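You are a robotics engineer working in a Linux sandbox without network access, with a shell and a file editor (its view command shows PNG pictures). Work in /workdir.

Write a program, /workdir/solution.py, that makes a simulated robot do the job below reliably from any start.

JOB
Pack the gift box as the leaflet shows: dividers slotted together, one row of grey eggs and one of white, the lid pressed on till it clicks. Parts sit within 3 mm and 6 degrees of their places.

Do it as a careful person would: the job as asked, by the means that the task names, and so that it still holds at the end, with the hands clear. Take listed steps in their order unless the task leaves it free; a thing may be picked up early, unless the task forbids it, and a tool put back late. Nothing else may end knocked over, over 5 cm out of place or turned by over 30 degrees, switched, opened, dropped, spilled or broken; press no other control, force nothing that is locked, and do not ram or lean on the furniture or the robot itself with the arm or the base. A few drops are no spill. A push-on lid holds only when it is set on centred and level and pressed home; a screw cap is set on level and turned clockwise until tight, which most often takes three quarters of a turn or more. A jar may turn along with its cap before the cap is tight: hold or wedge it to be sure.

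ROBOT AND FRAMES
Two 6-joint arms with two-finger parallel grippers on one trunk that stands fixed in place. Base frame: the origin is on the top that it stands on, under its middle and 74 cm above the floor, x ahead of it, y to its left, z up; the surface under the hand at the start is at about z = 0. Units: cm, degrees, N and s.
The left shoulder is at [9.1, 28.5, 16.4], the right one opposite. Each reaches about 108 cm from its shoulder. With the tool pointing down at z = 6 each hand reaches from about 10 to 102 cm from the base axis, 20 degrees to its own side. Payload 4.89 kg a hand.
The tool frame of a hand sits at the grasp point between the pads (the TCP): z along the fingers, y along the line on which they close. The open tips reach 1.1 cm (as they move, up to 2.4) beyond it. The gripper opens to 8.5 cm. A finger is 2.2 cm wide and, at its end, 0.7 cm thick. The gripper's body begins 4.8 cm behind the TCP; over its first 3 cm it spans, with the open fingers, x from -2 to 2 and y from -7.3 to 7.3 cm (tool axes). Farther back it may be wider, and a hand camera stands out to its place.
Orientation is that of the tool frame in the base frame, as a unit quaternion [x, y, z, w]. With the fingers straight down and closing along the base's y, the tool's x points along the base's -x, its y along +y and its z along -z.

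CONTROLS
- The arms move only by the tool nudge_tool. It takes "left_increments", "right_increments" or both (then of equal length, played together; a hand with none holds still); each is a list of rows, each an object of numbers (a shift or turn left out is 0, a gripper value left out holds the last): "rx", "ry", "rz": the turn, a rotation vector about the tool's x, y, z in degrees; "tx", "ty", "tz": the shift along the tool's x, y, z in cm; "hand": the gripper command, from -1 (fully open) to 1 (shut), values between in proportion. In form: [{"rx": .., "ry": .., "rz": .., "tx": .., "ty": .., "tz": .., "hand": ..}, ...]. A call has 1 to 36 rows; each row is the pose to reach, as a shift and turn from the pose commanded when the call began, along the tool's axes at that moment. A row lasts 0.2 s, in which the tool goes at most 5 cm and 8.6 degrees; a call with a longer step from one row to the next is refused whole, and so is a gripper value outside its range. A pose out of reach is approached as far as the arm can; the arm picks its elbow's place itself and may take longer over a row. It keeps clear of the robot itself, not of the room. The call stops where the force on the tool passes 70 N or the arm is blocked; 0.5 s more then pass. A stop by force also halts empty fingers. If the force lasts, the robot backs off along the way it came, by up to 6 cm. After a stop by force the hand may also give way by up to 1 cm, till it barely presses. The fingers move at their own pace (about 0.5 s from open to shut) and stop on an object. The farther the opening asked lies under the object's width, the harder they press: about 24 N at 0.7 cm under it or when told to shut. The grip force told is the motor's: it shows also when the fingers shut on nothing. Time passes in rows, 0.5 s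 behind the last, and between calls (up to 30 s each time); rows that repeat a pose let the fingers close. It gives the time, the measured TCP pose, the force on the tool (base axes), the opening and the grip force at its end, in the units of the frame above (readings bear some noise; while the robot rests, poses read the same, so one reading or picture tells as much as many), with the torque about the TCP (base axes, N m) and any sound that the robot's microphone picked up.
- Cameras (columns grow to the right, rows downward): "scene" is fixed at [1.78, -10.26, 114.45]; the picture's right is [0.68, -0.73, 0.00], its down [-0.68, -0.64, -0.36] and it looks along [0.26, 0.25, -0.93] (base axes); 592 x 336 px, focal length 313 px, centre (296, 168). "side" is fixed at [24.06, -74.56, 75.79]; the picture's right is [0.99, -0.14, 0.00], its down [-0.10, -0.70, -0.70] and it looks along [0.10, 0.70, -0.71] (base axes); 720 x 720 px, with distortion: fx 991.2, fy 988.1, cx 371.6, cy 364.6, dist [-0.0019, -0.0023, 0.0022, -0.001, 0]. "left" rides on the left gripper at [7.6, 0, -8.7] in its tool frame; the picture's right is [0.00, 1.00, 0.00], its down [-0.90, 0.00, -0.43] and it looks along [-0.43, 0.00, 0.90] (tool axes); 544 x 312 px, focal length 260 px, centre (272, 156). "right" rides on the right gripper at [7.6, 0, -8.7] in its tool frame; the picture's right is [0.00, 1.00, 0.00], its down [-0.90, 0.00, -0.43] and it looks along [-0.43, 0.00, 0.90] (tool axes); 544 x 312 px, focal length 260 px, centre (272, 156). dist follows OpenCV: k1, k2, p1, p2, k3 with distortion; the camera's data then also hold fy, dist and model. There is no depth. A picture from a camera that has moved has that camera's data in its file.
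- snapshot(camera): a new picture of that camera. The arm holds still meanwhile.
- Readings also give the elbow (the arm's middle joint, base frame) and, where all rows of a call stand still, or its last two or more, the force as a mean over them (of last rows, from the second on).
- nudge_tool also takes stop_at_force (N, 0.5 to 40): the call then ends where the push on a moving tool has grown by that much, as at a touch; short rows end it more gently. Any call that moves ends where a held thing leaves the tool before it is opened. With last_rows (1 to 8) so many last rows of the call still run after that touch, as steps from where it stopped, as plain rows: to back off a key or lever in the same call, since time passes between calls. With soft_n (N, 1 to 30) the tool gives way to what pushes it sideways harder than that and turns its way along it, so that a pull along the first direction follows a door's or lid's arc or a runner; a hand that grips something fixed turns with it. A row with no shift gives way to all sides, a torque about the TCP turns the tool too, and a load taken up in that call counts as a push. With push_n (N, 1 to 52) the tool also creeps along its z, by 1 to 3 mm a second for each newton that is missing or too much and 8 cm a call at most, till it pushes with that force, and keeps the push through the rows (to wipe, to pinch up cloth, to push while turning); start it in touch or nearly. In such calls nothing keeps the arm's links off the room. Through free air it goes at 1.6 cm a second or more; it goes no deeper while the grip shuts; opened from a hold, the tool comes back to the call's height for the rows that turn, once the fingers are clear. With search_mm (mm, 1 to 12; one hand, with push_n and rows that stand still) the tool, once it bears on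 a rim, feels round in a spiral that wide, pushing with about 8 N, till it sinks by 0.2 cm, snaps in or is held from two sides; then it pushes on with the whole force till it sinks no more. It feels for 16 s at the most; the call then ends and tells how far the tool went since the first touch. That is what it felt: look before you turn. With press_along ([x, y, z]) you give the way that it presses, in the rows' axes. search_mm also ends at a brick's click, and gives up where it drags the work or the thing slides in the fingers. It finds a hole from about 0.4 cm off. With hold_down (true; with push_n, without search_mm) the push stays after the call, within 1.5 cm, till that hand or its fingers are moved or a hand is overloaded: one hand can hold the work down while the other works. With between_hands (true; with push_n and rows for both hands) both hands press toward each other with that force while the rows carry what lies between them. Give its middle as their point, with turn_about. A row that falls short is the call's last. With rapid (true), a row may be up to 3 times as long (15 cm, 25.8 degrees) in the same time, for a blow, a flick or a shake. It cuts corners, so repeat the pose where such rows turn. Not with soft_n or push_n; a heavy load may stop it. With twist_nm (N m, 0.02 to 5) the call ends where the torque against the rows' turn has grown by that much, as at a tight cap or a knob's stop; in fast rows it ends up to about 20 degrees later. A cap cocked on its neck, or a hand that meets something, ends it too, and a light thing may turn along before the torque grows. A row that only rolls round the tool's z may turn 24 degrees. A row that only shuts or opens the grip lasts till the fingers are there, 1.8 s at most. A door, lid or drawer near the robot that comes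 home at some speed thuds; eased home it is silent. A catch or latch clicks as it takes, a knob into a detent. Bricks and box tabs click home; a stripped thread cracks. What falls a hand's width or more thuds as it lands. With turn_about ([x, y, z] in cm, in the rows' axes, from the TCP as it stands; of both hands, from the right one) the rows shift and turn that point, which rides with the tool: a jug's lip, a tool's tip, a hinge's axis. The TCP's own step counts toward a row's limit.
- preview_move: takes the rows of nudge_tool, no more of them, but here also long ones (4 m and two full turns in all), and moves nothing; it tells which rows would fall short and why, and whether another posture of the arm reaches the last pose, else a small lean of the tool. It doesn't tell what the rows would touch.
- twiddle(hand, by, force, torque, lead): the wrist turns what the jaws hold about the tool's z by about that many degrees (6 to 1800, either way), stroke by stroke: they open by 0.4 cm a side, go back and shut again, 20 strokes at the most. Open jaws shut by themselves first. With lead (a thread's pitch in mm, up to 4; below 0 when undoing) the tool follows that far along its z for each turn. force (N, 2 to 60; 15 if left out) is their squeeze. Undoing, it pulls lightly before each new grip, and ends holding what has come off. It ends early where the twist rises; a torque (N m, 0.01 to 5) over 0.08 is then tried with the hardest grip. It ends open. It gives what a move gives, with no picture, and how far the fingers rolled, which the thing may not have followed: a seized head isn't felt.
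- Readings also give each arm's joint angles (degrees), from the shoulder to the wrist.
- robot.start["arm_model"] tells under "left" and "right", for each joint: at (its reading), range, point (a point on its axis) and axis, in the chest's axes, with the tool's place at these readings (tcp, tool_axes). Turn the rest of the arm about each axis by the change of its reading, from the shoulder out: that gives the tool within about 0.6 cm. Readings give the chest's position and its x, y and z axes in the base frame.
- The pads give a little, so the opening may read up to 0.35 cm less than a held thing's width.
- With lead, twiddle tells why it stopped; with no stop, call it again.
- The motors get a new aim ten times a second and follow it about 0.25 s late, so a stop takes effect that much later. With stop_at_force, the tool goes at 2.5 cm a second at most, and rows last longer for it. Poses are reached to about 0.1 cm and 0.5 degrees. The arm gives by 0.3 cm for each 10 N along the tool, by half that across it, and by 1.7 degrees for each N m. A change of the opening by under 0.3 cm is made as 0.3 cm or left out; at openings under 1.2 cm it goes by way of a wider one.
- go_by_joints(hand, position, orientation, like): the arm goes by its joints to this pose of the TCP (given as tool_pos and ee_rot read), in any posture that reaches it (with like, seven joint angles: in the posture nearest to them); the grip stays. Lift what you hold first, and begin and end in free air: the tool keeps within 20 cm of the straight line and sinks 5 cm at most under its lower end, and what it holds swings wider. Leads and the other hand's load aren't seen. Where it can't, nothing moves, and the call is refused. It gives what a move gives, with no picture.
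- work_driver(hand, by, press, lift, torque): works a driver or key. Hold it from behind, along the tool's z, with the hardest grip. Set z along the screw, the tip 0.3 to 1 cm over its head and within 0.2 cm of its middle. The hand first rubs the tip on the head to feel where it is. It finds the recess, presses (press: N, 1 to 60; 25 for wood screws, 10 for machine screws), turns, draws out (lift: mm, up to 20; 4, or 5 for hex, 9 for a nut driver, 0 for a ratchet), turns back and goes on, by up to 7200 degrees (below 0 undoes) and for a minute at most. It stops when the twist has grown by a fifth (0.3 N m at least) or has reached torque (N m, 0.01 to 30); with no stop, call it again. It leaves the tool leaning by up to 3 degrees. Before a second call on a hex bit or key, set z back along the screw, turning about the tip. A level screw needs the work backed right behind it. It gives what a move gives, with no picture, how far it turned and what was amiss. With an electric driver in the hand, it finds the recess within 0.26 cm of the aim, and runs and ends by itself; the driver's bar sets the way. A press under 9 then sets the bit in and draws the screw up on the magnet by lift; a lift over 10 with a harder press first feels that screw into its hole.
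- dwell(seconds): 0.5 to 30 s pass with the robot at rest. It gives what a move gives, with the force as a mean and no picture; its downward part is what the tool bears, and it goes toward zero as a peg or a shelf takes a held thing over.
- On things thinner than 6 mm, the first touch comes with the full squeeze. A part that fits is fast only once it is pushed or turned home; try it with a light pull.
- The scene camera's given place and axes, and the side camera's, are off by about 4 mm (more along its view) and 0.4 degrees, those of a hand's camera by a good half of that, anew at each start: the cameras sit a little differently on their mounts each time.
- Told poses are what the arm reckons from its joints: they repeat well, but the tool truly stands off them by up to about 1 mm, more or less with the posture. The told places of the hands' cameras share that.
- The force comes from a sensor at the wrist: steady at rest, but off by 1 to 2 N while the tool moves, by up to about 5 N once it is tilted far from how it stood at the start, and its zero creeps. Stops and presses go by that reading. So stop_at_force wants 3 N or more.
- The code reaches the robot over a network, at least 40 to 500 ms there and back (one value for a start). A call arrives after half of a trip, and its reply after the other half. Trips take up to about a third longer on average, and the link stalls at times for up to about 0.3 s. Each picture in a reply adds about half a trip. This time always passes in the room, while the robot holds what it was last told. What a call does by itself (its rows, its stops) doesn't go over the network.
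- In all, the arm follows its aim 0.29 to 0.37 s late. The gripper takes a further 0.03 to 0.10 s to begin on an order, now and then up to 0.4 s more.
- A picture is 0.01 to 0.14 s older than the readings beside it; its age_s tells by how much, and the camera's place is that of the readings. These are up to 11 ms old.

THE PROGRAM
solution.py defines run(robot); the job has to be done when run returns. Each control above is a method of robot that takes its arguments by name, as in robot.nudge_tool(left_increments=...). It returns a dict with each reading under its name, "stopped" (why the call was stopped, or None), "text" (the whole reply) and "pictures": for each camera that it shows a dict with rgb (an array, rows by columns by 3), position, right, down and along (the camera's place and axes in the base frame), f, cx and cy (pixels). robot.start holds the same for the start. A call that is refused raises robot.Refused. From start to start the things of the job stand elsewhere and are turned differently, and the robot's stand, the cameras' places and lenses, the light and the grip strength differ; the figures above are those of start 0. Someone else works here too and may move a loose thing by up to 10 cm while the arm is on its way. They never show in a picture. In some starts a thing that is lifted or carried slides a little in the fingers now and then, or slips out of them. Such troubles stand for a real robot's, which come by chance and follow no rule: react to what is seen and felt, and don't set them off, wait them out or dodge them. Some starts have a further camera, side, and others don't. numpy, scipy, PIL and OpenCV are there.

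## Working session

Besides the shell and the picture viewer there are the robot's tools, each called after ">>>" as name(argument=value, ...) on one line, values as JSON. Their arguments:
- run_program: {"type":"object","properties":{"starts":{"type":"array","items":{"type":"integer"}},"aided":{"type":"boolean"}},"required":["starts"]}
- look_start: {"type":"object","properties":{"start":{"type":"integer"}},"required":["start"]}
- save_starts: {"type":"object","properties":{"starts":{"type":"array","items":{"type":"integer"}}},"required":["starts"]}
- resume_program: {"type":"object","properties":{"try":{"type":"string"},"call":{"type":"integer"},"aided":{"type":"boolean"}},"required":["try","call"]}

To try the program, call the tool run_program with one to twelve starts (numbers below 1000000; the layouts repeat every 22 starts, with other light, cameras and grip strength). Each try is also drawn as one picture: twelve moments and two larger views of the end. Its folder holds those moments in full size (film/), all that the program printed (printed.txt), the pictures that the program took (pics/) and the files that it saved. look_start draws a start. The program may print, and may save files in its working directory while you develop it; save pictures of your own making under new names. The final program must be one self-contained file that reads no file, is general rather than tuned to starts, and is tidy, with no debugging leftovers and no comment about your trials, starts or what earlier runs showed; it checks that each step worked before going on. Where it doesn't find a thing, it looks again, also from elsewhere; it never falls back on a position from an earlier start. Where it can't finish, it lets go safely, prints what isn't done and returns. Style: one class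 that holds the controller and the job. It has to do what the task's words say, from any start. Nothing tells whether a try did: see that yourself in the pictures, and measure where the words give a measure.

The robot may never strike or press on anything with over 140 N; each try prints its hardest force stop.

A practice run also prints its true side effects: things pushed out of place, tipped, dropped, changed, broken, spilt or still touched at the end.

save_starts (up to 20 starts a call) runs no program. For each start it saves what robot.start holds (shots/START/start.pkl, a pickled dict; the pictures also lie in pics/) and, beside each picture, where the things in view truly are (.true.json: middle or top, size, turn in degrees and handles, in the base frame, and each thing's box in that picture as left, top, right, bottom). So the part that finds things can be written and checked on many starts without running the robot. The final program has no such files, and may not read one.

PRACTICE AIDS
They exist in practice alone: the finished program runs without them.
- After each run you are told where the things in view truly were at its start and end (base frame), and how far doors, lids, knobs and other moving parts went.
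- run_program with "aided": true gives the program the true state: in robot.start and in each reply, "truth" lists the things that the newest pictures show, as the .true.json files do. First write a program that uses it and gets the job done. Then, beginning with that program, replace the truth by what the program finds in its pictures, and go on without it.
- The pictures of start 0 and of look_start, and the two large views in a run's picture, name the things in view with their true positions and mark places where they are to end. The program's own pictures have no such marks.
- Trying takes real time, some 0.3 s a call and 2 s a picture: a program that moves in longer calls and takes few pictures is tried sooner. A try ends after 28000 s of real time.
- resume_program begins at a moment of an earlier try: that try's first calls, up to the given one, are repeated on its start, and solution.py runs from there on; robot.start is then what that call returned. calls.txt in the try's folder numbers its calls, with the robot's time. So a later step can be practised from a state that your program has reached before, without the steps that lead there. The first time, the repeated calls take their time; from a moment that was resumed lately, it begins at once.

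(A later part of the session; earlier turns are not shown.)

```bash
cd /workdir; cat src/pc.py src/p3.py; cat src/hook.py; cat src/dbg.py
```

```text
class Packer:
    """Controls the robot and does the job."""

    def __init__(self, robot):
        self.robot = robot
        self.reading = robot.start
        chest = np.array(robot.start['chest position'])
        self.base = {hand: chest + robot.start['arm_model'][hand]['point'][0] for hand in HANDS}
        self.mount = {}
        for hand in HANDS:
            shot, camera = robot.start['pictures'][hand], np.eye(4)
            camera[:3] = np.transpose([shot[key] for key in ('right', 'down', 'along', 'position')])
            self.mount[hand] = matrix(relative(self.pose(hand), pose_of(camera)))
        self.tint = dict.fromkeys(HANDS, np.array([0.05, 0, -0.2]))
        self.uncalibrated = list(HANDS)
        self.surveys = 0
        self.random = np.random.default_rng(0)
        self.caution = 0.0                  # more room to keep between the arms
        self.active = HANDS[0]
        self.load = dict.fromkeys(HANDS)    # kind, width, pose in the hand and origin of what is held
        self.clicked = False
        self.leaflet = None
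        self.box = None
        self.stand = []                     # the dividers' stand, once it is known
        self.things = []                    # the loose parts, each a kind and a pose
        self.packed = set()                 # the entries of SPOTS that are filled
        self.failed = []                    # hand and pose of grasps that came to nothing
        self.jams = 0                       # how often a part would not go into the spot at hand
        self.skew = 0.0                     # how far a divider is turned into that spot: see skew_into
        self.handled = False                # whether a part was handled in this round over the spots

    # ----------------------------------------------------------------- finding

    def viewpoints(self, hand, point, distance, yaws, pitches):
        """Poses from which a hand's camera sees a point from a distance, and their costs. The
        first yaw and the first pitch are those wished for. The other hand keeps room to lower a load."""
        turns = np.array([(*point[:3], yaw, pitch, 0) for pitch in pitches for yaw in yaws])
        poses = compose(turns, (7.6 - 0.24 * distance, 0, 0.97 * distance - 8.7, 0, 0, 0))
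        state = self.opening(hand), self.load[hand]
        room = np.minimum(self.own_room(hand, poses, *state, FREE_HEIGHT), self.spare_room(hand, poses, *state))
        if self.load[OTHER[hand]]:
            for height in (0, -9):
                room[self.shared_room(hand, poses, *state, raised(self.pose(OTHER[hand]), height)) < 1.7] = -9
        cost = np.abs(wrap(turns[:, 3] - yaws[0])) / 60 + np.abs(turns[:, 4] - pitches[0]) / 12
        return poses, np.where(room > -0.5, cost + 4 * np.maximum(1 - room, 0), 30)

    def view(self, hand, *wishes):
        """Takes a picture from the best of the viewpoints; gives none if none can be reached."""
        poses, costs = self.viewpoints(hand, *wishes)
        for index in np.argsort(costs)[:4]:
            if costs[index] < 30 and self.reach(hand, poses[index]):
                return [self.look(hand)]
        return []

    def look_around(self, point, distance, yaws, pitches, hands=HANDS):
        """Pictures of a point from several sides, by the hand that gets there best."""
        wishes = [(point, distance, yaw + np.array([0, -20, 20, -45, 45]), pitches) for yaw in yaws]
        hand = min(hands, key=lambda hand: sum(self.viewpoints(hand, *wish)[1].min() for wish in wishes)
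                   + 2 * (hand != self.active))
        wishes.sort(key=lambda wish: wrap(wish[2][0] - self.arm(hand, (*point[:2], 20, 0, 0, 0))[2][0]))
        pictures = [picture for wish in wishes for picture in self.view(hand, *wish)]
        if not pictures:
            raise RuntimeError('no camera gets to the place')
        return pictures

    def track(self, pictures, thing, freedom):
        """Corrects a thing's pose, if it is seen near there."""
        fit = self.best_fit(pictures, thing.kind, thing.pose, freedom)
        if fit.support >= SUPPORT[thing.kind]:
            thing.pose = facing(fit.pose, thing.pose)
        return fit.support >= SUPPORT[thing.kind]

    def spot_box(self, pictures):
        """The box, roughly, from its colour in some pictures."""
        pose, _ = self.search(pictures, 'box', [self.off_leaflet(picture) for picture in pictures])
        if pose is None:
            raise RuntimeError('the box is not seen')
        return SimpleNamespace(kind='box', pose=facing(pose, self.box.pose) if self.box else pose)

    def find_box(self, pictures):
        if not self.track(pictures, self.box, LYING['box']):
            box = self.spot_box(pictures)
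            if not self.track(pictures, box, LYING['box']):
                raise RuntimeError('the box is not seen clearly')
            self.box = box

    def calibrate(self, hand):
        """Finds how a hand's camera sits on its mount, by looking at the box from all sides."""
        given = self.mount[hand]
        yaws = self.box.pose[3] + np.array([[45, 225], [135, 315]])
        pictures = [picture for distance, sides in zip((24, 32), yaws)
                    for picture in self.look_around(self.box.pose, distance, sides, (12, 0, 25, -15), [hand])]
        for start in (self.box, self.spot_box(pictures)):
            fit = self.fit(pictures, 'box', start.pose, (1, 1, 0, 5, 0, 0), 1.2, camera_freedom=0.4)
            if fit.support > 0.8:
                self.box.pose = fit.pose
                return
            self.mount[hand] = given
        raise RuntimeError(f'the pictures of the {hand} camera do not agree')

    def inside(self):
        return [SimpleNamespace(kind=kind, pose=compose(self.box.pose, spot)) for kind, spot in self.packed]

    def slot_contrast(self, pictures, kind, pose):
        """How clearly a divider's slots show where a pose puts them."""
        shifts = lattice(np.arange(-0.75, 0.8, 0.05), [0], [0])
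        points = carry(matrix(pose), SLOTS[kind] + shifts[:, None])
        total = 0
        for picture in pictures:
            pixels = self.project(picture, points)[0].astype(np.float32)
            colours = cv2.remap(picture.rgb, pixels, None, cv2.INTER_LINEAR)
            seen = cv2.remap(picture.seen.astype(np.uint8), pixels, None, cv2.INTER_NEAREST)
            yellow = colours @ (-0.3, 1.3, -1)
            dips = (np.minimum(yellow[:-20], yellow[20:]) - yellow[10:-10]) * (seen[:-20] & seen[20:])
            total += dips.mean(1).max()
        return total / len(pictures)

    def refine(self, pictures, kind, pose, freedom):
        """A fit of a divider or the lid, with a merit that also counts how much of it has its colour."""
        fit = self.fit(pictures, kind, self.best_fit(pictures, kind, pose, freedom).pose, freedom, 0.4)
        frame, inner = matrix(fit.pose), PROBES[kind][0]
        points = carry(frame, inner[self.exposed(kind, frame, inner)])
        shares = [(self.share(p, points, self.coloured(kind, p.rgb) & p.seen), self.share(p, points, p.seen))
                  for p in pictures]
        coloured, seen = np.sum(shares, 0)
        fit.merit = fit.support + coloured / max(seen, 0.3)
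        return fit

    def locate(self, pictures, kind, masks):
        """The best fit of a divider or the lid within masks of some pictures, or None."""
        fits = []
        for _ in range(3):
            pose = self.search(pictures, kind, masks)[0]
            for roll in () if pose is None else (0, 45, 90, 135) if kind in DIVIDERS else (0, -15, 15):
                fits.append(self.refine(pictures, kind, compose(pose, (0, 0, 0, 0, 0, roll)), FALLEN))
                if fits[-1].merit > 1.7:
                    return fits[-1]
        return max(fits, key=lambda fit: fit.merit, default=None)

    def settled(self, pictures, kind, fit):
        """The pose of a divider or lid, level if that fits as well and it stands or lies on the
        top. A divider's slots tell which edge is up; in doubt, one that stands is the right way up."""
        level = np.r_[fit.pose[:4], 0, 90 * np.round(fit.pose[5] / 90)]
        plain = self.refine(pictures, kind, level, (0.4, 0.6, 0.4, 3, 0, 0))
        propped = abs(level[5]) == 90 and level[2] > 1
        pose = plain.pose if plain.merit > fit.merit - 0.08 and not propped else fit.pose
        if kind == 'lid':
            return pose
        return max(pose, compose(pose, (0, 0, 0, 0, 0, 180)),
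                   key=lambda way: self.slot_contrast(pictures, kind, way) + 5 * (matrix(way)[2, 2] > 0.9))

    def poses_of(self, pictures, kind):
        """The poses at which some pictures show things of a kind that are not packed."""
        if kind in EGGS:
            fits = [fit for picture in pictures for fit in self.eggs_in(picture, kind)]
            return [fit.pose for fit in sorted(fits, key=lambda fit: -fit.support)]
        rivals = {'lid': ['box'], 'long': [], 'short': ['long']}[kind]
        known = self.inside() + [t for t in (self.box, *self.things) if t.kind in rivals]
        poses = []
        for _ in range(sum(k == kind and (k, spot) not in self.packed for k, spot in SPOTS)):
            masks = [self.off_leaflet(picture) for picture in pictures]
            for picture, mask in zip(pictures, masks):
                for middle, (length, width, height), _ in self.blocks(known):
                    corners = lattice(*np.outer(np.add((length, width, height), 0.3), (-1, 1)))
                    mask &= ~self.cover(picture, carry(matrix(middle), corners))
            fit = self.locate(pictures, kind, masks)
            if fit is None or fit.support < SUPPORT[kind]:
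                break
            poses.append(self.settled(pictures, kind, fit))
            known.append(SimpleNamespace(kind=kind, pose=poses[-1]))
        return poses

    def take_stock(self, pictures, point, radius):
        """Finds anew the loose parts within a radius of a point."""
        for kind in dict.fromkeys(kind for kind, spot in SPOTS if (kind, spot) not in self.packed):
            found = [SimpleNamespace(kind=kind, pose=pose) for pose in self.poses_of(pictures, kind)]
            self.things = [t for t in self.things if t.kind != kind or apart(t.pose, point) > radius]
            for thing in found:
                if all(t.kind != kind or apart(t.pose, thing.pose) > 2 for t in self.things + self.inside()):
                    self.things.append(thing)

    def survey(self):
        """Looks over the whole work top, from other places each time."""
        shift = 6 * min(self.surveys, 1) * CIRCLE[self.surveys * 19 % len(CIRCLE)]
        self.surveys += 1
        pictures = []
        for hand, x, y in VIEWS:
            yaws = self.pose(hand)[3] + np.arange(0, 360, 30)
            pictures += self.view(hand, shift + (x, y, 0), 48, yaws, (12, 0, 25, -15))
        pose, misfit = self.search(pictures, 'leaflet', [picture.seen for picture in pictures])
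        if misfit < 0.2:
            self.leaflet = SimpleNamespace(kind='leaflet', pose=pose)
        if self.uncalibrated:
            self.box = self.spot_box(pictures)
        while self.uncalibrated:
            self.calibrate(self.uncalibrated[-1])
            self.uncalibrated.pop()
        self.find_box(pictures)
        self.take_stock(pictures, self.box.pose, np.inf)

    def study(self, point):
        """Looks closely at what lies about a point of the work top."""
        pictures = self.look_around((*point[:2], 2), 32, point[3] + np.array([50, 130, 270]), (-12, 0, 12, 25))
        if apart(point, self.box.pose) < 15:
            self.track(pictures, self.box, LYING['box'])
        self.take_stock(pictures, np.r_[point[:2], 2], 13)
        plates = [t.pose for t in self.things if t.kind in DIVIDERS and abs(t.pose[2] - RESTING[t.kind]) < 0.5]
        if len(plates) == 3 and max(apart(plate, point) for plate in plates) < 10:
            self.stand = [SimpleNamespace(kind='stand', pose=np.r_[np.mean(plates, 0)[:2], 0, plates[0][3], 0, 0])]

    def find_slope(self, egg):
        """Looks at an egg aslant from two sides, as it can rest with one end up; tells whether it is seen."""
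        pictures = self.look_around(egg.pose, 24, egg.pose[3] + np.array([90, 270]), (-25, -12, -36, 0))
        fits = [self.best_fit(pictures, egg.kind, np.r_[egg.pose[:4], pitch, 0], SLOPING) for pitch in (0, 30, -30)]
        fit = max(fits, key=lambda fit: fit.support - abs(fit.pose[4]) / 1000)
        if fit.support >= SUPPORT[egg.kind]:
            egg.pose = facing(np.r_[fit.pose[:4], fit.pose[4] * (abs(fit.pose[4]) > 19), 0], egg.pose)
        return fit.support >= SUPPORT[egg.kind]

    def forget(self, thing):
        self.things = [t for t in self.things if t is not thing]

    # ---------------------------------------------------------------- choosing

    @staticmethod
    def grips(thing):
        """The ways to hold a thing: the hand's pose on it, the width held, a cost, and whether
        the thing can go into the box when so held. A lying divider is pinched by its long edges,
        with both fingertips at one height."""
        kind, options = thing.kind, []
        lean = np.radians(thing.pose[5])
        across, high = np.abs([[np.sin(lean), np.cos(lean)], [np.cos(lean), np.sin(lean)]]) @ (2.8, 0.3)
        for pitch, flip in product((0, 12, -12, 24, -24, 36, -36), (0, 180)):
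            if kind in EGGS:
                for turn, (depth, cost) in product((0, 20, -20, 40, -40, 65, -65, 90), ((0.25, 0), (-0.85, 5))):
                    width = 2 * np.hypot(2.25 * np.cos(np.radians(turn)), 2.75 * np.sin(np.radians(turn)))
                    grip = backed((0, 0, 0, flip + turn, pitch, 0), tip_length(width) - depth)
                    options.append((grip, width, cost + abs(pitch) / 8 + min(abs(turn), 50) / 12, True))
                continue
            along, height, width = HOLDS[kind]
            for roll in (0, 20, -20, 40, -40, 180) if kind in DIVIDERS else (0,):
                centre = compose((0, 0, 0, flip, 0, roll), (along, 0, height - 1.7, 0, pitch, 0))
                options.append((backed(centre, 1.7), width, abs(pitch) / 3 + min(abs(roll), 60) / 4, roll != 180))
            if kind in DIVIDERS and across > 1.9:
                for (out, cost), end, depth in product(EDGE_HOLDS[kind].items(), (-1, 1), (0.15, 0.35, 0.6)):
                    centre = compose((end * out, 0, 0, 0, 0, -thing.pose[5]), (0, 0, 0, flip, pitch, 0))
                    grip = backed(centre, tip_length(across) - high / 2 - depth)
                    options.append((grip, across, cost - 3 * depth + abs(pitch) / 2, False))
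        return [np.array(column) for column in zip(*options)]

    def spare_room(self, hand, poses, opening, load=None):
        """The room that an arm has at each pose when the other one rests where it is best."""
        shared = [self.shared_room(hand, poses, opening, load, rest) for rest in self.rests(OTHER[hand])]
        return np.minimum(self.own_room(hand, poses, opening, load), np.max(shared, 0))

    def choose(self, things, spot):
        """The best thing, hand and grip for filling a spot of the box."""
        plans = []
        for thing in things:
            others = [t for t in (self.box, *self.stand, *self.inside(), *self.things) if t is not thing]
            neighbours = [TOP, *self.blocks(others)]
            options = self.grips(thing)
            from_above = (matrix(thing.pose) @ matrix(options[0]))[:, 2, 2] > 0.7
            grips, widths, costs, direct = (column[from_above] for column in options)
            grasps = compose(thing.pose, grips)
            puts = [compose(compose(self.box.pose, spot), compose(flip, grips)) for flip in (np.zeros(6), HALF_TURN)]
            for hand in HANDS:
                pick = np.min([self.spare_room(hand, p, 6.5)
                               for p in (grasps, raised(grasps, 3), backed(grasps, HOVER))], 0)
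                put = np.max([np.minimum(self.spare_room(hand, p, 5), self.spare_room(hand, raised(p, 7), 5))
                              for p in puts], 0)
                room = np.minimum(np.minimum(pick, np.where(direct, put, 9)), 1.5)
                for index in np.flatnonzero(room > -2.5):
                    grasp = grasps[index]
                    tried = sum(0.5 + 0.5 * (h == hand and np.abs(relative(grasp, pose)[3:]).max() < 10)
                                for h, pose in self.failed if apart(grasp, pose) < 0.7)
                    for play in (2.0, 1.1, 0.6):
                        centres = np.concatenate([self.arm(hand, grasp, widths[index] + p)[0] for p in (0, play)])
                        gap = min(block_gaps(centres[:, JAWS:], RADII[JAWS:], neighbours).min(), 0.4)
                        tightness = 5 * max(-room[index], 0) - 3 * room[index] + 40 * max(-gap, 0) - 12 * gap
                        cost = costs[index] + tightness + 2 / play + 1.2 * (hand != self.active) + 6 * tried
                        plans.append(SimpleNamespace(cost=cost, thing=thing, hand=hand, grip=grips[index],
                                                     width=widths[index], play=play, direct=direct[index]))
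                        if gap == 0.4:
                            break
        if not plans:
            raise RuntimeError(f'no arm reaches the {NAMES[things[0].kind]}')
        return min(plans, key=lambda plan: plan.cost)


# ---- practice harness: how the long divider's far end is caught
def hook_place(self, hand, spot):
    spot = min(spot, compose(spot, HALF_TURN), key=lambda w: abs(wrap(self.putting(hand, w)[3] - self.pose(hand)[3])))
    for push in (0.35, 0.15, 0.0, -0.1, -0.2, 0.35, 0.15, 0.0, -0.1, 0.35):
        self.align(hand, spot)
        end = -np.sign(np.cos(np.radians(self.load[hand].grip[3]))); corner = np.array([9.25 * end, 0, -1.4, 0, 0, 0]); R = []
        for inward, height, slope in ((0.35, 3.5, 5), (0.35, 2.15, 5), (-push, 2.15, 5), (-push, 2.15, 0)):
            tilted = compose(corner + (-inward * end, 0, height, 0, slope * end, 0), -corner)
            st = self.straight(hand, self.putting(hand, compose(spot, tilted)), 0.4, stop_at_force=6)
            M = matrix(self.pose(hand))[:3, :3]; R.append(np.r_[self.reading[hand + '_force'] @ M, self.reading[hand + '_torque'] @ M])
        g0 = self.load[hand].grip.copy(); self.look(hand); T = [t for t in self.truth if t.kind == 'long']
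        try: self.measure(hand, [self.look(OTHER[hand])])
        except RuntimeError: pass
        self.say('HOOK', push, 'tilt', T and T[0].tilt, 'seen %.1f' % relative(g0, self.load[hand].grip)[4], 'fx', F([r[0] for r in R], 1), 'fz', F([r[2] for r in R], 1), 'ty', F([r[4] for r in R]), st)
        self.rise(hand, 4, 1)
    raise SystemExit
Logged.place = hook_place
def run(robot):
    try: Logged(robot).pack()
    except SystemExit: pass


# ---- debugging layer (not part of the final program)
import pickle, traceback, time
KIND = {'long divider': 'long', 'short divider': 'short', 'grey duck egg': 'grey', 'white duck egg': 'white', 'clear lid': 'lid', 'gift box': 'box', 'leaflet': 'leaflet'}
def true_thing(t):
    k = KIND.get(t['name'])
    if k is None: return None
    p = np.r_[t['centre'], t['yaw'], 0, 0].astype(float)
    if k == 'box': p[2] -= 1.7
    if k == 'lid': p[2] -= 3.1
    if k in EGGS and p[2] < 2.35: p[2] = 2.25
    if k == 'leaflet': p = compose(p + (0, 0, -p[2], 90, 0, 0), (-9.65, 0, 0, 0, 0, 0))
    return SimpleNamespace(kind=k, pose=p, tilt=t['tilt'])
class Spy:
    def __init__(s, robot): s.r = robot; s.start = robot.start; s.Refused = robot.Refused; s.calls = 0
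    def snapshot(s, camera): s.calls += 1; s.last = s.r.snapshot(camera=camera); return s.last
    def nudge_tool(s, **k): s.calls += 1; return s.r.nudge_tool(**k)
    def preview_move(s, **k): s.calls += 1; return s.r.preview_move(**k)
F = lambda v, n=2: '[' + ' '.join(f'{x:.{n}f}' for x in v) + ']'
class Logged(Packer):
    def __init__(self, robot):
        super().__init__(Spy(robot)); self.shots = []; self.log = open('log.txt', 'w'); self.stack = []; self.truth = []; self.fits = []
    def say(self, *a): print(f"{self.reading['time']:6.1f} c{self.robot.calls} p{len(self.shots) - 1}", *a, file=self.log, flush=True)
    def look(self, hand):
        q = super().look(hand); r = self.robot.last
        p = dict(r['pictures'][hand]); p['png'] = cv2.imencode('.png', p.pop('rgb'))[1]
        q.truth = self.truth = [t for t in map(true_thing, r.get('truth') or []) if t]; q.index = len(self.shots)
        p.update(label='/'.join(self.stack[-2:]), hand=hand, reading={**{k: v for k, v in self.reading.items() if k not in ('pictures', 'text')}, 'truth': r.get('truth')},
                 load=self.load[hand] and (self.load[hand].kind, self.load[hand].grip), loads={h: l and vars(l).copy() for h, l in self.load.items()}, tint=self.tint[hand])
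        self.shots.append(p); return q
    def error(self, kind, pose, pictures=None):
        T = [t for t in ([t for p in pictures for t in p.truth] if pictures else self.truth) if t.kind == kind]
        if not T: return ''
        t = min(T, key=lambda t: apart(t.pose, pose)); tp = t.pose.copy(); tp[3] = pose[3] + wrap(tp[3] - pose[3], 180)
        return 'err ' + F(relative(tp, pose)[:4]) + f' tilt {t.tilt}'
    def true_off(self, kind, spot):
        b = [t for t in self.truth if t.kind == 'box']; T = [t for t in self.truth if t.kind == kind]
        if not b or not T: return ''
        place = compose(facing(b[0].pose, self.box.pose), spot); t = min(T, key=lambda t: apart(t.pose, place))
        return F(relative(place, facing(t.pose, place))[:4])
    def track(self, pictures, thing, freedom):
        before = thing.pose.copy(); ok = super().track(pictures, thing, freedom); pose, support = self.last_fit.pose, self.last_fit.support
        self.fits.append(dict(pics=[p.index for p in pictures], poses=[p.pose for p in pictures], kind=thing.kind, before=before, freedom=freedom, pose=pose, support=support, mount=dict(self.mount), where='/'.join(self.stack[-2:])))
        self.say('   ', '/'.join(self.stack[-2:]), thing.kind, f'n{len(pictures)}', 'OK' if ok else 'NO', f'{support:.2f}', F(pose, 1), self.error(thing.kind, pose, pictures)); return ok
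    def locate(self, pictures, kind, masks):
        f = super().locate(pictures, kind, masks)
        if f:
            self.fits.append(dict(pics=[p.index for p in pictures], poses=[p.pose for p in pictures], kind=kind, before=f.pose, freedom=FALLEN, pose=f.pose, support=f.support, mount=dict(self.mount), where='/'.join(self.stack[-2:])))
            self.say('   ', 'locate', kind, f'n{len(pictures)}', f'{f.support:.2f} {f.merit:.2f}', F(f.pose, 1), self.error(kind, f.pose, pictures))
        return f
    def fit(self, *a, **k):
        self.last_plain = super().fit(*a, **k); return self.last_plain
    def best_fit(self, *a, **k):
        self.last_fit = super().best_fit(*a, **k); return self.last_fit
    def follow(self, hand, path, **o):
        start = self.pose(hand)
        try: return super().follow(hand, path, **o)
        except RuntimeError as e:
            if 'short' in str(e) and 'fell' in str(e):
                here = self.pose(hand); st = self.opening(hand), self.load[hand]; k = np.linalg.norm(path[:, :3] - here[:3], axis=1).argmin(); P = path[k:k + 3]
                self.say('    SHORT', hand, 'from', F(start, 0), 'to', F(path[-1], 0), 'at', F(here, 0), 'other', F(self.pose(OTHER[hand]), 0), 'own', F(self.own_room(hand, P, *st)), 'shared', F(self.shared_room(hand, P, *st, self.pose(OTHER[hand]))),
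                         self.reading[hand + '_joint angles'], self.reading[OTHER[hand] + '_joint angles'], repr(self.reading['text'][:300]))
            raise
    def nudge(self, hand, rows, **o):
        r = super().nudge(hand, rows, **o)
        if r or self.reading.get('heard'): self.say('    stop', self.stack[-1:], hand, o, F(self.pose(hand)), self.reading.get('heard', ''), '' if not r or 'as much as was asked' in r else r[:110])
        return r
def wrapped(name, after=None):
    def method(self, *a, **k):
        self.stack.append(name); t0 = time.process_time()
        try:
            r = getattr(Packer, name)(self, *a, **k)
            if after: self.say(name, after(self, r, *a), f'cpu {time.process_time() - t0:.0f}')
            return r
        except (RuntimeError, self.robot.Refused) as e:
            if not hasattr(e, 'told'): e.told = 1; self.say('SETBACK in', self.stack, e)
            raise
        finally: self.stack.pop()
    setattr(Logged, name, method)
wrapped('find_slope', lambda s, r, e: f'{r} {F(e.pose, 1)} {s.error(e.kind, e.pose)}')
for name in ('select', 'study', 'measure', 'align', 'approach', 'free_hands', 'set_right', 'hook_in'): wrapped(name)
wrapped('survey', lambda s, r: F(s.leaflet.pose, 1) if s.leaflet else 'NO LEAFLET')
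wrapped('calibrate', lambda s, r, h: f'{h} {F(s.box.pose)} {s.error("box", s.box.pose)} {F(pose_of(s.mount[h]))} support {s.last_plain.support:.2f}')
wrapped('take_stock', lambda s, r, p, *a: ''.join(f'\n        {t.kind} {F(t.pose, 1)} {s.error(t.kind, t.pose, p)}' for t in s.things))
wrapped('choose', lambda s, r, *a: f'{r.thing.kind} {r.hand} grip {F(r.grip, 1)} play {r.play} cost {r.cost:.1f} direct {r.direct}')
wrapped('grasp', lambda s, r, p: f'opening {s.opening(p.hand)} {F(s.load[p.hand].grip)}')
wrapped('hand_over', lambda s, r, h: f'{F(s.pose(h), 0)} {F(s.pose(r), 0)}')
wrapped('lift', lambda s, r, h: f'opening {s.opening(h)}')
wrapped('lower', lambda s, r, h, spot: f'{r} off {F(relative(compose(s.box.pose, spot), s.held(h).pose))}')
wrapped('misfit', lambda s, r, t, spot: f'{t.kind} {r:.2f} {F(relative(compose(s.box.pose, spot), t.pose))} true {s.true_off(t.kind, spot)}')
wrapped('fill', lambda s, r, k, spot: f'======== {k} {spot[:2]} {r}')
def run(robot):
    p = Logged(robot)
    try: p.pack()
    finally: pickle.dump(p.shots, open('shots.pkl', 'wb')); pickle.dump(p.fits, open('fits.pkl', 'wb'))
wrapped('skew_into', lambda s, r, p, spot: f'{r:.1f} true ' + ' '.join(s.true_off(k, q) for k, q in SPOTS[1:3]))
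```

```bash
cd /workdir; cat src/p0.py src/k.py
```

```text
"""Packs the gift box: long divider, two short dividers, a grey and a white row of eggs, lid.

Lengths are in cm, angles in degrees. A pose is (x, y, z, yaw, pitch, roll). A hand's frame
has x pointing away from its camera, y along the closing line and z up the wrist, so the pose
of a hand that points straight down has no pitch and no roll.
"""
from itertools import product
from types import SimpleNamespace

import cv2
import numpy as np
from scipy.spatial.transform import Rotation

HANDS = ('right', 'left')
OTHER = {'right': 'left', 'left': 'right'}
OUTWARD = {'right': -1, 'left': 1}
TO_TOOL = np.array([-1.0, 1.0, -1.0])       # hand axes to the robot's tool axes, and back
WIDEST = 8.5

# The arm as chains of spheres: radius and count for base, shoulder, upper arm, elbow,
# forearm, three wrist links, jaws and camera; then height, width and radius along a finger.
CHAINS = ((6.5, 4), (6, 4), (5, 8), (6.5, 4), (3.8, 10), (4, 4), (4, 4), (4, 5), (2.6, 3), (2.5, 2))
FINGER = np.array([(0.45, -0.65, 0.45), (0.45, 0, 0.45), (0.45, 0.65, 0.45), (1.5, -0.45, 0.7),
                   (1.5, 0.45, 0.7), (2.8, 0, 1.1), (4.5, 0, 1.5)])
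RADII = np.r_[[r for r, n in CHAINS for _ in range(n)], FINGER[:, 2], FINGER[:, 2]]
TRUNK, FOREARM, WRIST, JAWS, FINGERS = 14, 20, 34, 43, 48   # where these parts begin or end
FOLDS = ((slice(WRIST, None), slice(TRUNK), 3.4),           # parts of an arm that can meet, and their margin
         (slice(JAWS, None), slice(FOREARM, WRIST - 4), 2))
MARGINS = np.array([0.5, 4, 1, 2.5])        # kept on the way, as the arm cuts corners: see Packer.route

# Obstacles are rounded blocks: pose, half size and rounding.
ROOM = (((0, 0, 2, 0, 0, 0), (0, 0, 3), 6.3),               # camera post: foot, plate, pole
        ((-2, 0, 8.6, 0, 0, 0), (9, 2.7, 1.1), 2.0),
        ((-11, 0, 54, 0, -13.8, 0), (0, 0, 46), 4.5),
        ((125, 0, 0, 0, 0, 0), (50, 200, 200), 0),          # all beyond the work top
        ((0, 117, 0, 0, 0, 0), (200, 50, 28), 0),
        ((0, -117, 0, 0, 0, 0), (200, 50, 28), 0))
UNSEEN = ((75, 0, 0, 0, 0, 0), (30, 200, 27), 0)            # kept out of until the leaflet is found
TOP = ((0, 0, -50.6, 0, 0, 0), (200, 200, 50), 0)
BLOCKS = {'box': [*[((x, 0, 1.67, 0, 0, 0), (0.2, 5.4, 1.67), 0) for x in (-9.5, 9.5)],
                  *[((0, y, 1.67, 0, 0, 0), (9.7, 0.2, 1.67), 0) for y in (-5.25, 5.25)]],
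          'lid': [((0, 0, 1.95, 0, 0, 0), (9.9, 5.65, 1.95), 0)],
          'stand': [((0, 0, 0.5, 0, 0, 0), (4, 6, 0.5), 0),
                    *[((0, y, 1, 0, 0, 0), (4, 0.6, 0.9), 0) for y in (-4.2, 0, 4.2)]],
          'long': [((0, 0, 0, 0, 0, 0), (9.25, 0.15, 1.4), 0)],
          'short': [((0, 0, 0, 0, 0, 0), (5, 0.15, 1.4), 0)],
          'grey': [((0, 0, 0, 0, 0, 0), (0.5, 0, 0), 2.25)],
          'white': [((0, 0, 0, 0, 0, 0), (0.5, 0, 0), 2.25)],
          'leaflet': [((16.1, 0, 8.5, 0, -54, 0), (16.4, 21, 8), 1.5)]}
FREE_HEIGHT = 6.5                           # nothing loose on the top stands higher


def matrix(pose):
    """The 4 x 4 frame of a pose, or those of an array of poses."""
    pose = np.asarray(pose, float)
    turns = Rotation.from_euler('ZYX', pose[..., 3:].reshape(-1, 3), degrees=True)
    frame = np.zeros(pose.shape[:-1] + (4, 4))
    frame[..., :3, :3] = turns.as_matrix().reshape(pose.shape[:-1] + (3, 3))
    frame[..., :3, 3] = pose[..., :3]
    frame[..., 3, 3] = 1
    return frame


def pose_of(frame):
    turns = Rotation.from_matrix(frame[..., :3, :3].reshape(-1, 3, 3))
    angles = turns.as_euler('ZYX', degrees=True).reshape(frame.shape[:-2] + (3,))
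    return np.concatenate([frame[..., :3, 3], angles], -1)


def compose(outer, inner):
    """The pose in the base frame of what has the pose inner in the frame outer."""
    return pose_of(matrix(outer) @ matrix(inner))


def relative(outer, pose):
    """The pose as seen from the frame outer."""
    return pose_of(np.linalg.inv(matrix(outer)) @ matrix(pose))


def twist(step):
    """The frame of a small shift and turn, the turn given as a rotation vector in radians."""
    frame = np.eye(4)
    frame[:3, :3], frame[:3, 3] = Rotation.from_rotvec(step[3:]).as_matrix(), step[:3]
    return frame


def lattice(xs, ys, zs):
    return np.array([(x, y, z) for x in xs for y in ys for z in zs], float)


def carry(frame, points):
    return points @ np.swapaxes(frame[..., :3, :3], -1, -2) + frame[..., None, :3, 3]


def raised(pose, height):
    return np.asarray(pose, float) + (0, 0, height, 0, 0, 0)


def backed(pose, distance):
    """A hand's pose drawn back along its fingers."""
    return compose(pose, (0, 0, distance, 0, 0, 0))


def inverse(pose):
    return relative(pose, np.zeros(6))


def apart(first, second):
    return np.linalg.norm(first[:3] - second[:3])


def unit(vectors):
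    return vectors / (np.linalg.norm(vectors, axis=-1, keepdims=True) + 1e-12)


def wrap(angle, period=360):
    return (angle + period / 2) % period - period / 2


def facing(pose, model):
    """Of a pose and the same one turned end for end, the one that heads as a model does."""
    return pose if abs(wrap(pose[3] - model[3])) < 90 else compose(pose, HALF_TURN)


def tip_length(opening):
    """How far the fingertips reach beyond the TCP at an opening."""
    return np.sqrt(5.75 ** 2 - (opening / 2 - 0.55) ** 2) - 3.3


def sphere_gaps(centres, radii, others, other_radii):
    """The least gap between two sets of spheres, for each pose."""
    squares = ((centres ** 2).sum(-1)[..., None] + (others ** 2).sum(-1)[..., None, :]
               - 2 * centres @ np.swapaxes(others, -1, -2))
    return (np.sqrt(np.abs(squares)) - radii[:, None] - other_radii).min((-1, -2))


def block_gaps(centres, radii, blocks):
    """The least gap between a set of spheres and some rounded blocks, for each pose."""
    least = np.full(centres.shape[:-2], np.inf)
    for pose, half, rounding in blocks:
        beyond = np.abs(carry(np.linalg.inv(matrix(pose)), centres)) - half
        distance = np.linalg.norm(np.maximum(beyond, 0), axis=-1) + np.minimum(beyond.max(-1), 0)
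        least = np.minimum(least, (distance - rounding - radii).min(-1))
    return least


EGGS = ('grey', 'white')
DIVIDERS = ('long', 'short')
NAMES = {'long': 'long divider', 'short': 'short divider', 'grey': 'grey egg', 'white': 'white egg',
         'lid': 'lid', 'box': 'gift box'}
HALF_TURN = (0, 0, 0, 180, 0, 0)

# The parts in the leaflet's order, with their poses in the box.
SPOTS = [('long', (0, 0, 1.8, 0, 0, 0)),
         *[('short', (x, 0, 1.8, 90, 0, 0)) for x in (-3.13, 3.13)],
         *[(kind, (x, y, 2.65, 0, 0, 0)) for kind, y in zip(EGGS, (2.62, -2.62)) for x in (-6.26, 6.26, 0)],
         ('lid', (0, 0, 2.0, 0, 0, 0))]
HOLDS = {'long': (-1.9, 2.35, 0.3), 'short': (2.3, 2.35, 0.3), 'lid': (0, 7.1, 1.6)}   # TCP x and z, width
EDGE_HOLDS = {'long': {4.4: 10, 6.3: 10, 8: 12},            # how far out a lying divider is pinched, and the cost
              'short': {3.4: 10, 4.5: 11, 5.3: 14}}
SLOTS = {'long': lattice((-3.13, 3.13), [0], (0.4, 0.7, 1)), 'short': lattice([0], [0], (-0.4, -0.7, -1))}
HOVER = 10.0                                # how far a hand waits from what it is to take
RIM = 3.55                                  # fingertips stay above this when they set an egg down
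UPRIGHT = 0.94                              # least cosine of the lean of a divider that stands
EASE = 0.28                                 # how far off its cell's middle an egg pushes a divider square
SWIVEL = 3.0                                # how far jaws turn an egg that they grip askew
SUNK = 2.2                                  # below this height a standing divider may be hidden

AREA = (-10, 62, 62)                        # least and greatest x and greatest |y| of loose things
BEHIND = 14                                 # how much farther back a missing thing is sought
VIEWS = (('right', 42, -12), ('right', 22, -20), ('right', 38, -40),
         ('left', 45, 25), ('left', 22, 12), ('left', 30, 48), ('left', 2, 16))
EGG = np.array([2.73, 2.23, 2.23])          # half axes
CIRCLE = np.array([(np.cos(a), np.sin(a), 0) for a in np.linspace(0, 2 * np.pi, 48, endpoint=False)])
RESTING = {'box': 0, 'lid': 0, 'leaflet': 0, 'long': 2.4, 'short': 2.4}     # height of each thing's frame

# The coloured blocks of each thing (middle and half size), and points on and beside its colour.
SHAPES = {'box': (((0, 0, 1.02), (9.85, 5.58, 1.02)), ((0, 0, 2.67), (9.49, 5.25, 0.64))),
          'lid': (((0, 0, 5.65), (3.9, 0.73, 0.47)), *[((x, 0, 4.5), (0.4, 0.73, 0.68)) for x in (-3.5, 3.5)]),
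          'long': (((0, 0, 0), (9.25, 0.15, 1.4)),),
          'short': (((0, 0, 0), (5, 0.15, 1.4)),)}
PROBES = {'box': (np.r_[lattice(np.linspace(-9.2, 9.2, 9), (-5, 5), [3]), lattice((-9.2, 9.2), (-2.6, 2.6), [3])],
                  np.r_[lattice(np.linspace(-9, 9, 5), (-7.3, 7.3), [1.7]),
                        lattice((-11.5, 11.5), (-4, 0, 4), [1.7])]),
          'lid': (np.r_[lattice(np.linspace(-3.6, 3.6, 5), (-0.5, 0.5), [6]),
                        lattice((-7.7, -6, 6, 7.7), (-0.9, 0.9), [3.85])],
                  np.r_[lattice(np.linspace(-7, 7, 5), (-3.3, 3.3), [4.3]), lattice((-9.3, 9.3), (-1, 1), [3.85])]),
          'long': (lattice(np.linspace(-8.9, 8.9, 8), [0], (-1.1, 0, 1.1)),
                   np.r_[lattice((-10, 10), [0], (-1, 0, 1)), lattice((-7, 0, 7), [0], (-2, 2))]),
          'short': (lattice(np.linspace(-4.6, 4.6, 6), [0], (-1.1, 0, 1.1)),
                    np.r_[lattice((-5.7, 5.7), [0], (-1, 0, 1)), lattice((-4, 0, 4), [0], (-2, 2))]),
          'leaflet': (np.r_[lattice((0.4, 1), np.linspace(-20, 20, 9), [1]),
                            *[lattice([s], (-20.3, 20.3), [1.38 * s]) for s in (3, 6, 9, 12)]],
                      np.r_[lattice([-0.8], np.linspace(-20, 20, 9), [0]),
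                            *[lattice([s], (-22.3, 22.3), [1.38 * s]) for s in (1, 3, 6)]])}

# How far each figure of a pose may be off: of a thing not yet found, one that lies somewhere,
# one that is held and one that has been placed.
UNKNOWN = {'leaflet': (3, 3, 0, 4, 0, 0), 'box': (4, 4, 0, 90, 0, 0), 'lid': (4, 4, 1, 90, 4, 4),
           **dict.fromkeys(DIVIDERS, (2, 2, 1.2, 90, 15, 60)), **dict.fromkeys(EGGS, (0.6, 0.6, 0.2, 90, 0, 0))}
LYING = {'box': (0.5, 0.5, 0, 2, 0, 0), 'lid': (0.6, 0.6, 0.1, 3, 0.5, 0.5),
         **dict.fromkeys(DIVIDERS, (0, 0.4, 0.05, 3, 0.3, 1)), **dict.fromkeys(EGGS, (0.6, 0.6, 0, 90, 0, 0))}
HELD = {'lid': (0.4, 0.15, 0.5, 1.5, 3, 1.5),
        **dict.fromkeys(DIVIDERS, (0.5, 0.15, 0.7, 1, 4, 1.5)), **dict.fromkeys(EGGS, (0.4, 0.4, 0.7, 12, 0, 0))}
PLACED = {'lid': (0.4, 0.4, 0.4, 3, 2, 2), **dict.fromkeys(DIVIDERS, (0.3, 0.3, 0.5, 3, 3, 1)),
          **dict.fromkeys(EGGS, (0.4, 0.4, 0.4, 30, 0, 0))}
TIED = (0.15, 0.15, 0, 0.5, 0, 0)           # the box, from one hand's camera to the other's
SKEWED = (0.1, 0.1, 0, 4, 0, 0)             # a short divider between eggs
SLOPING = (0.5, 0.5, 0.2, 60, 25, 0)        # an egg that may have one end up
FALLEN = (0.4, 0.4, 0.4, 3, 3, 10)          # a divider or the lid that may lie any way

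# The least share of its outline that has to be met for a thing to count as seen.
SUPPORT = {'box': 0.35, 'lid': 0.5, **dict.fromkeys(DIVIDERS, 0.45), **dict.fromkeys(EGGS, 0.6)}
```

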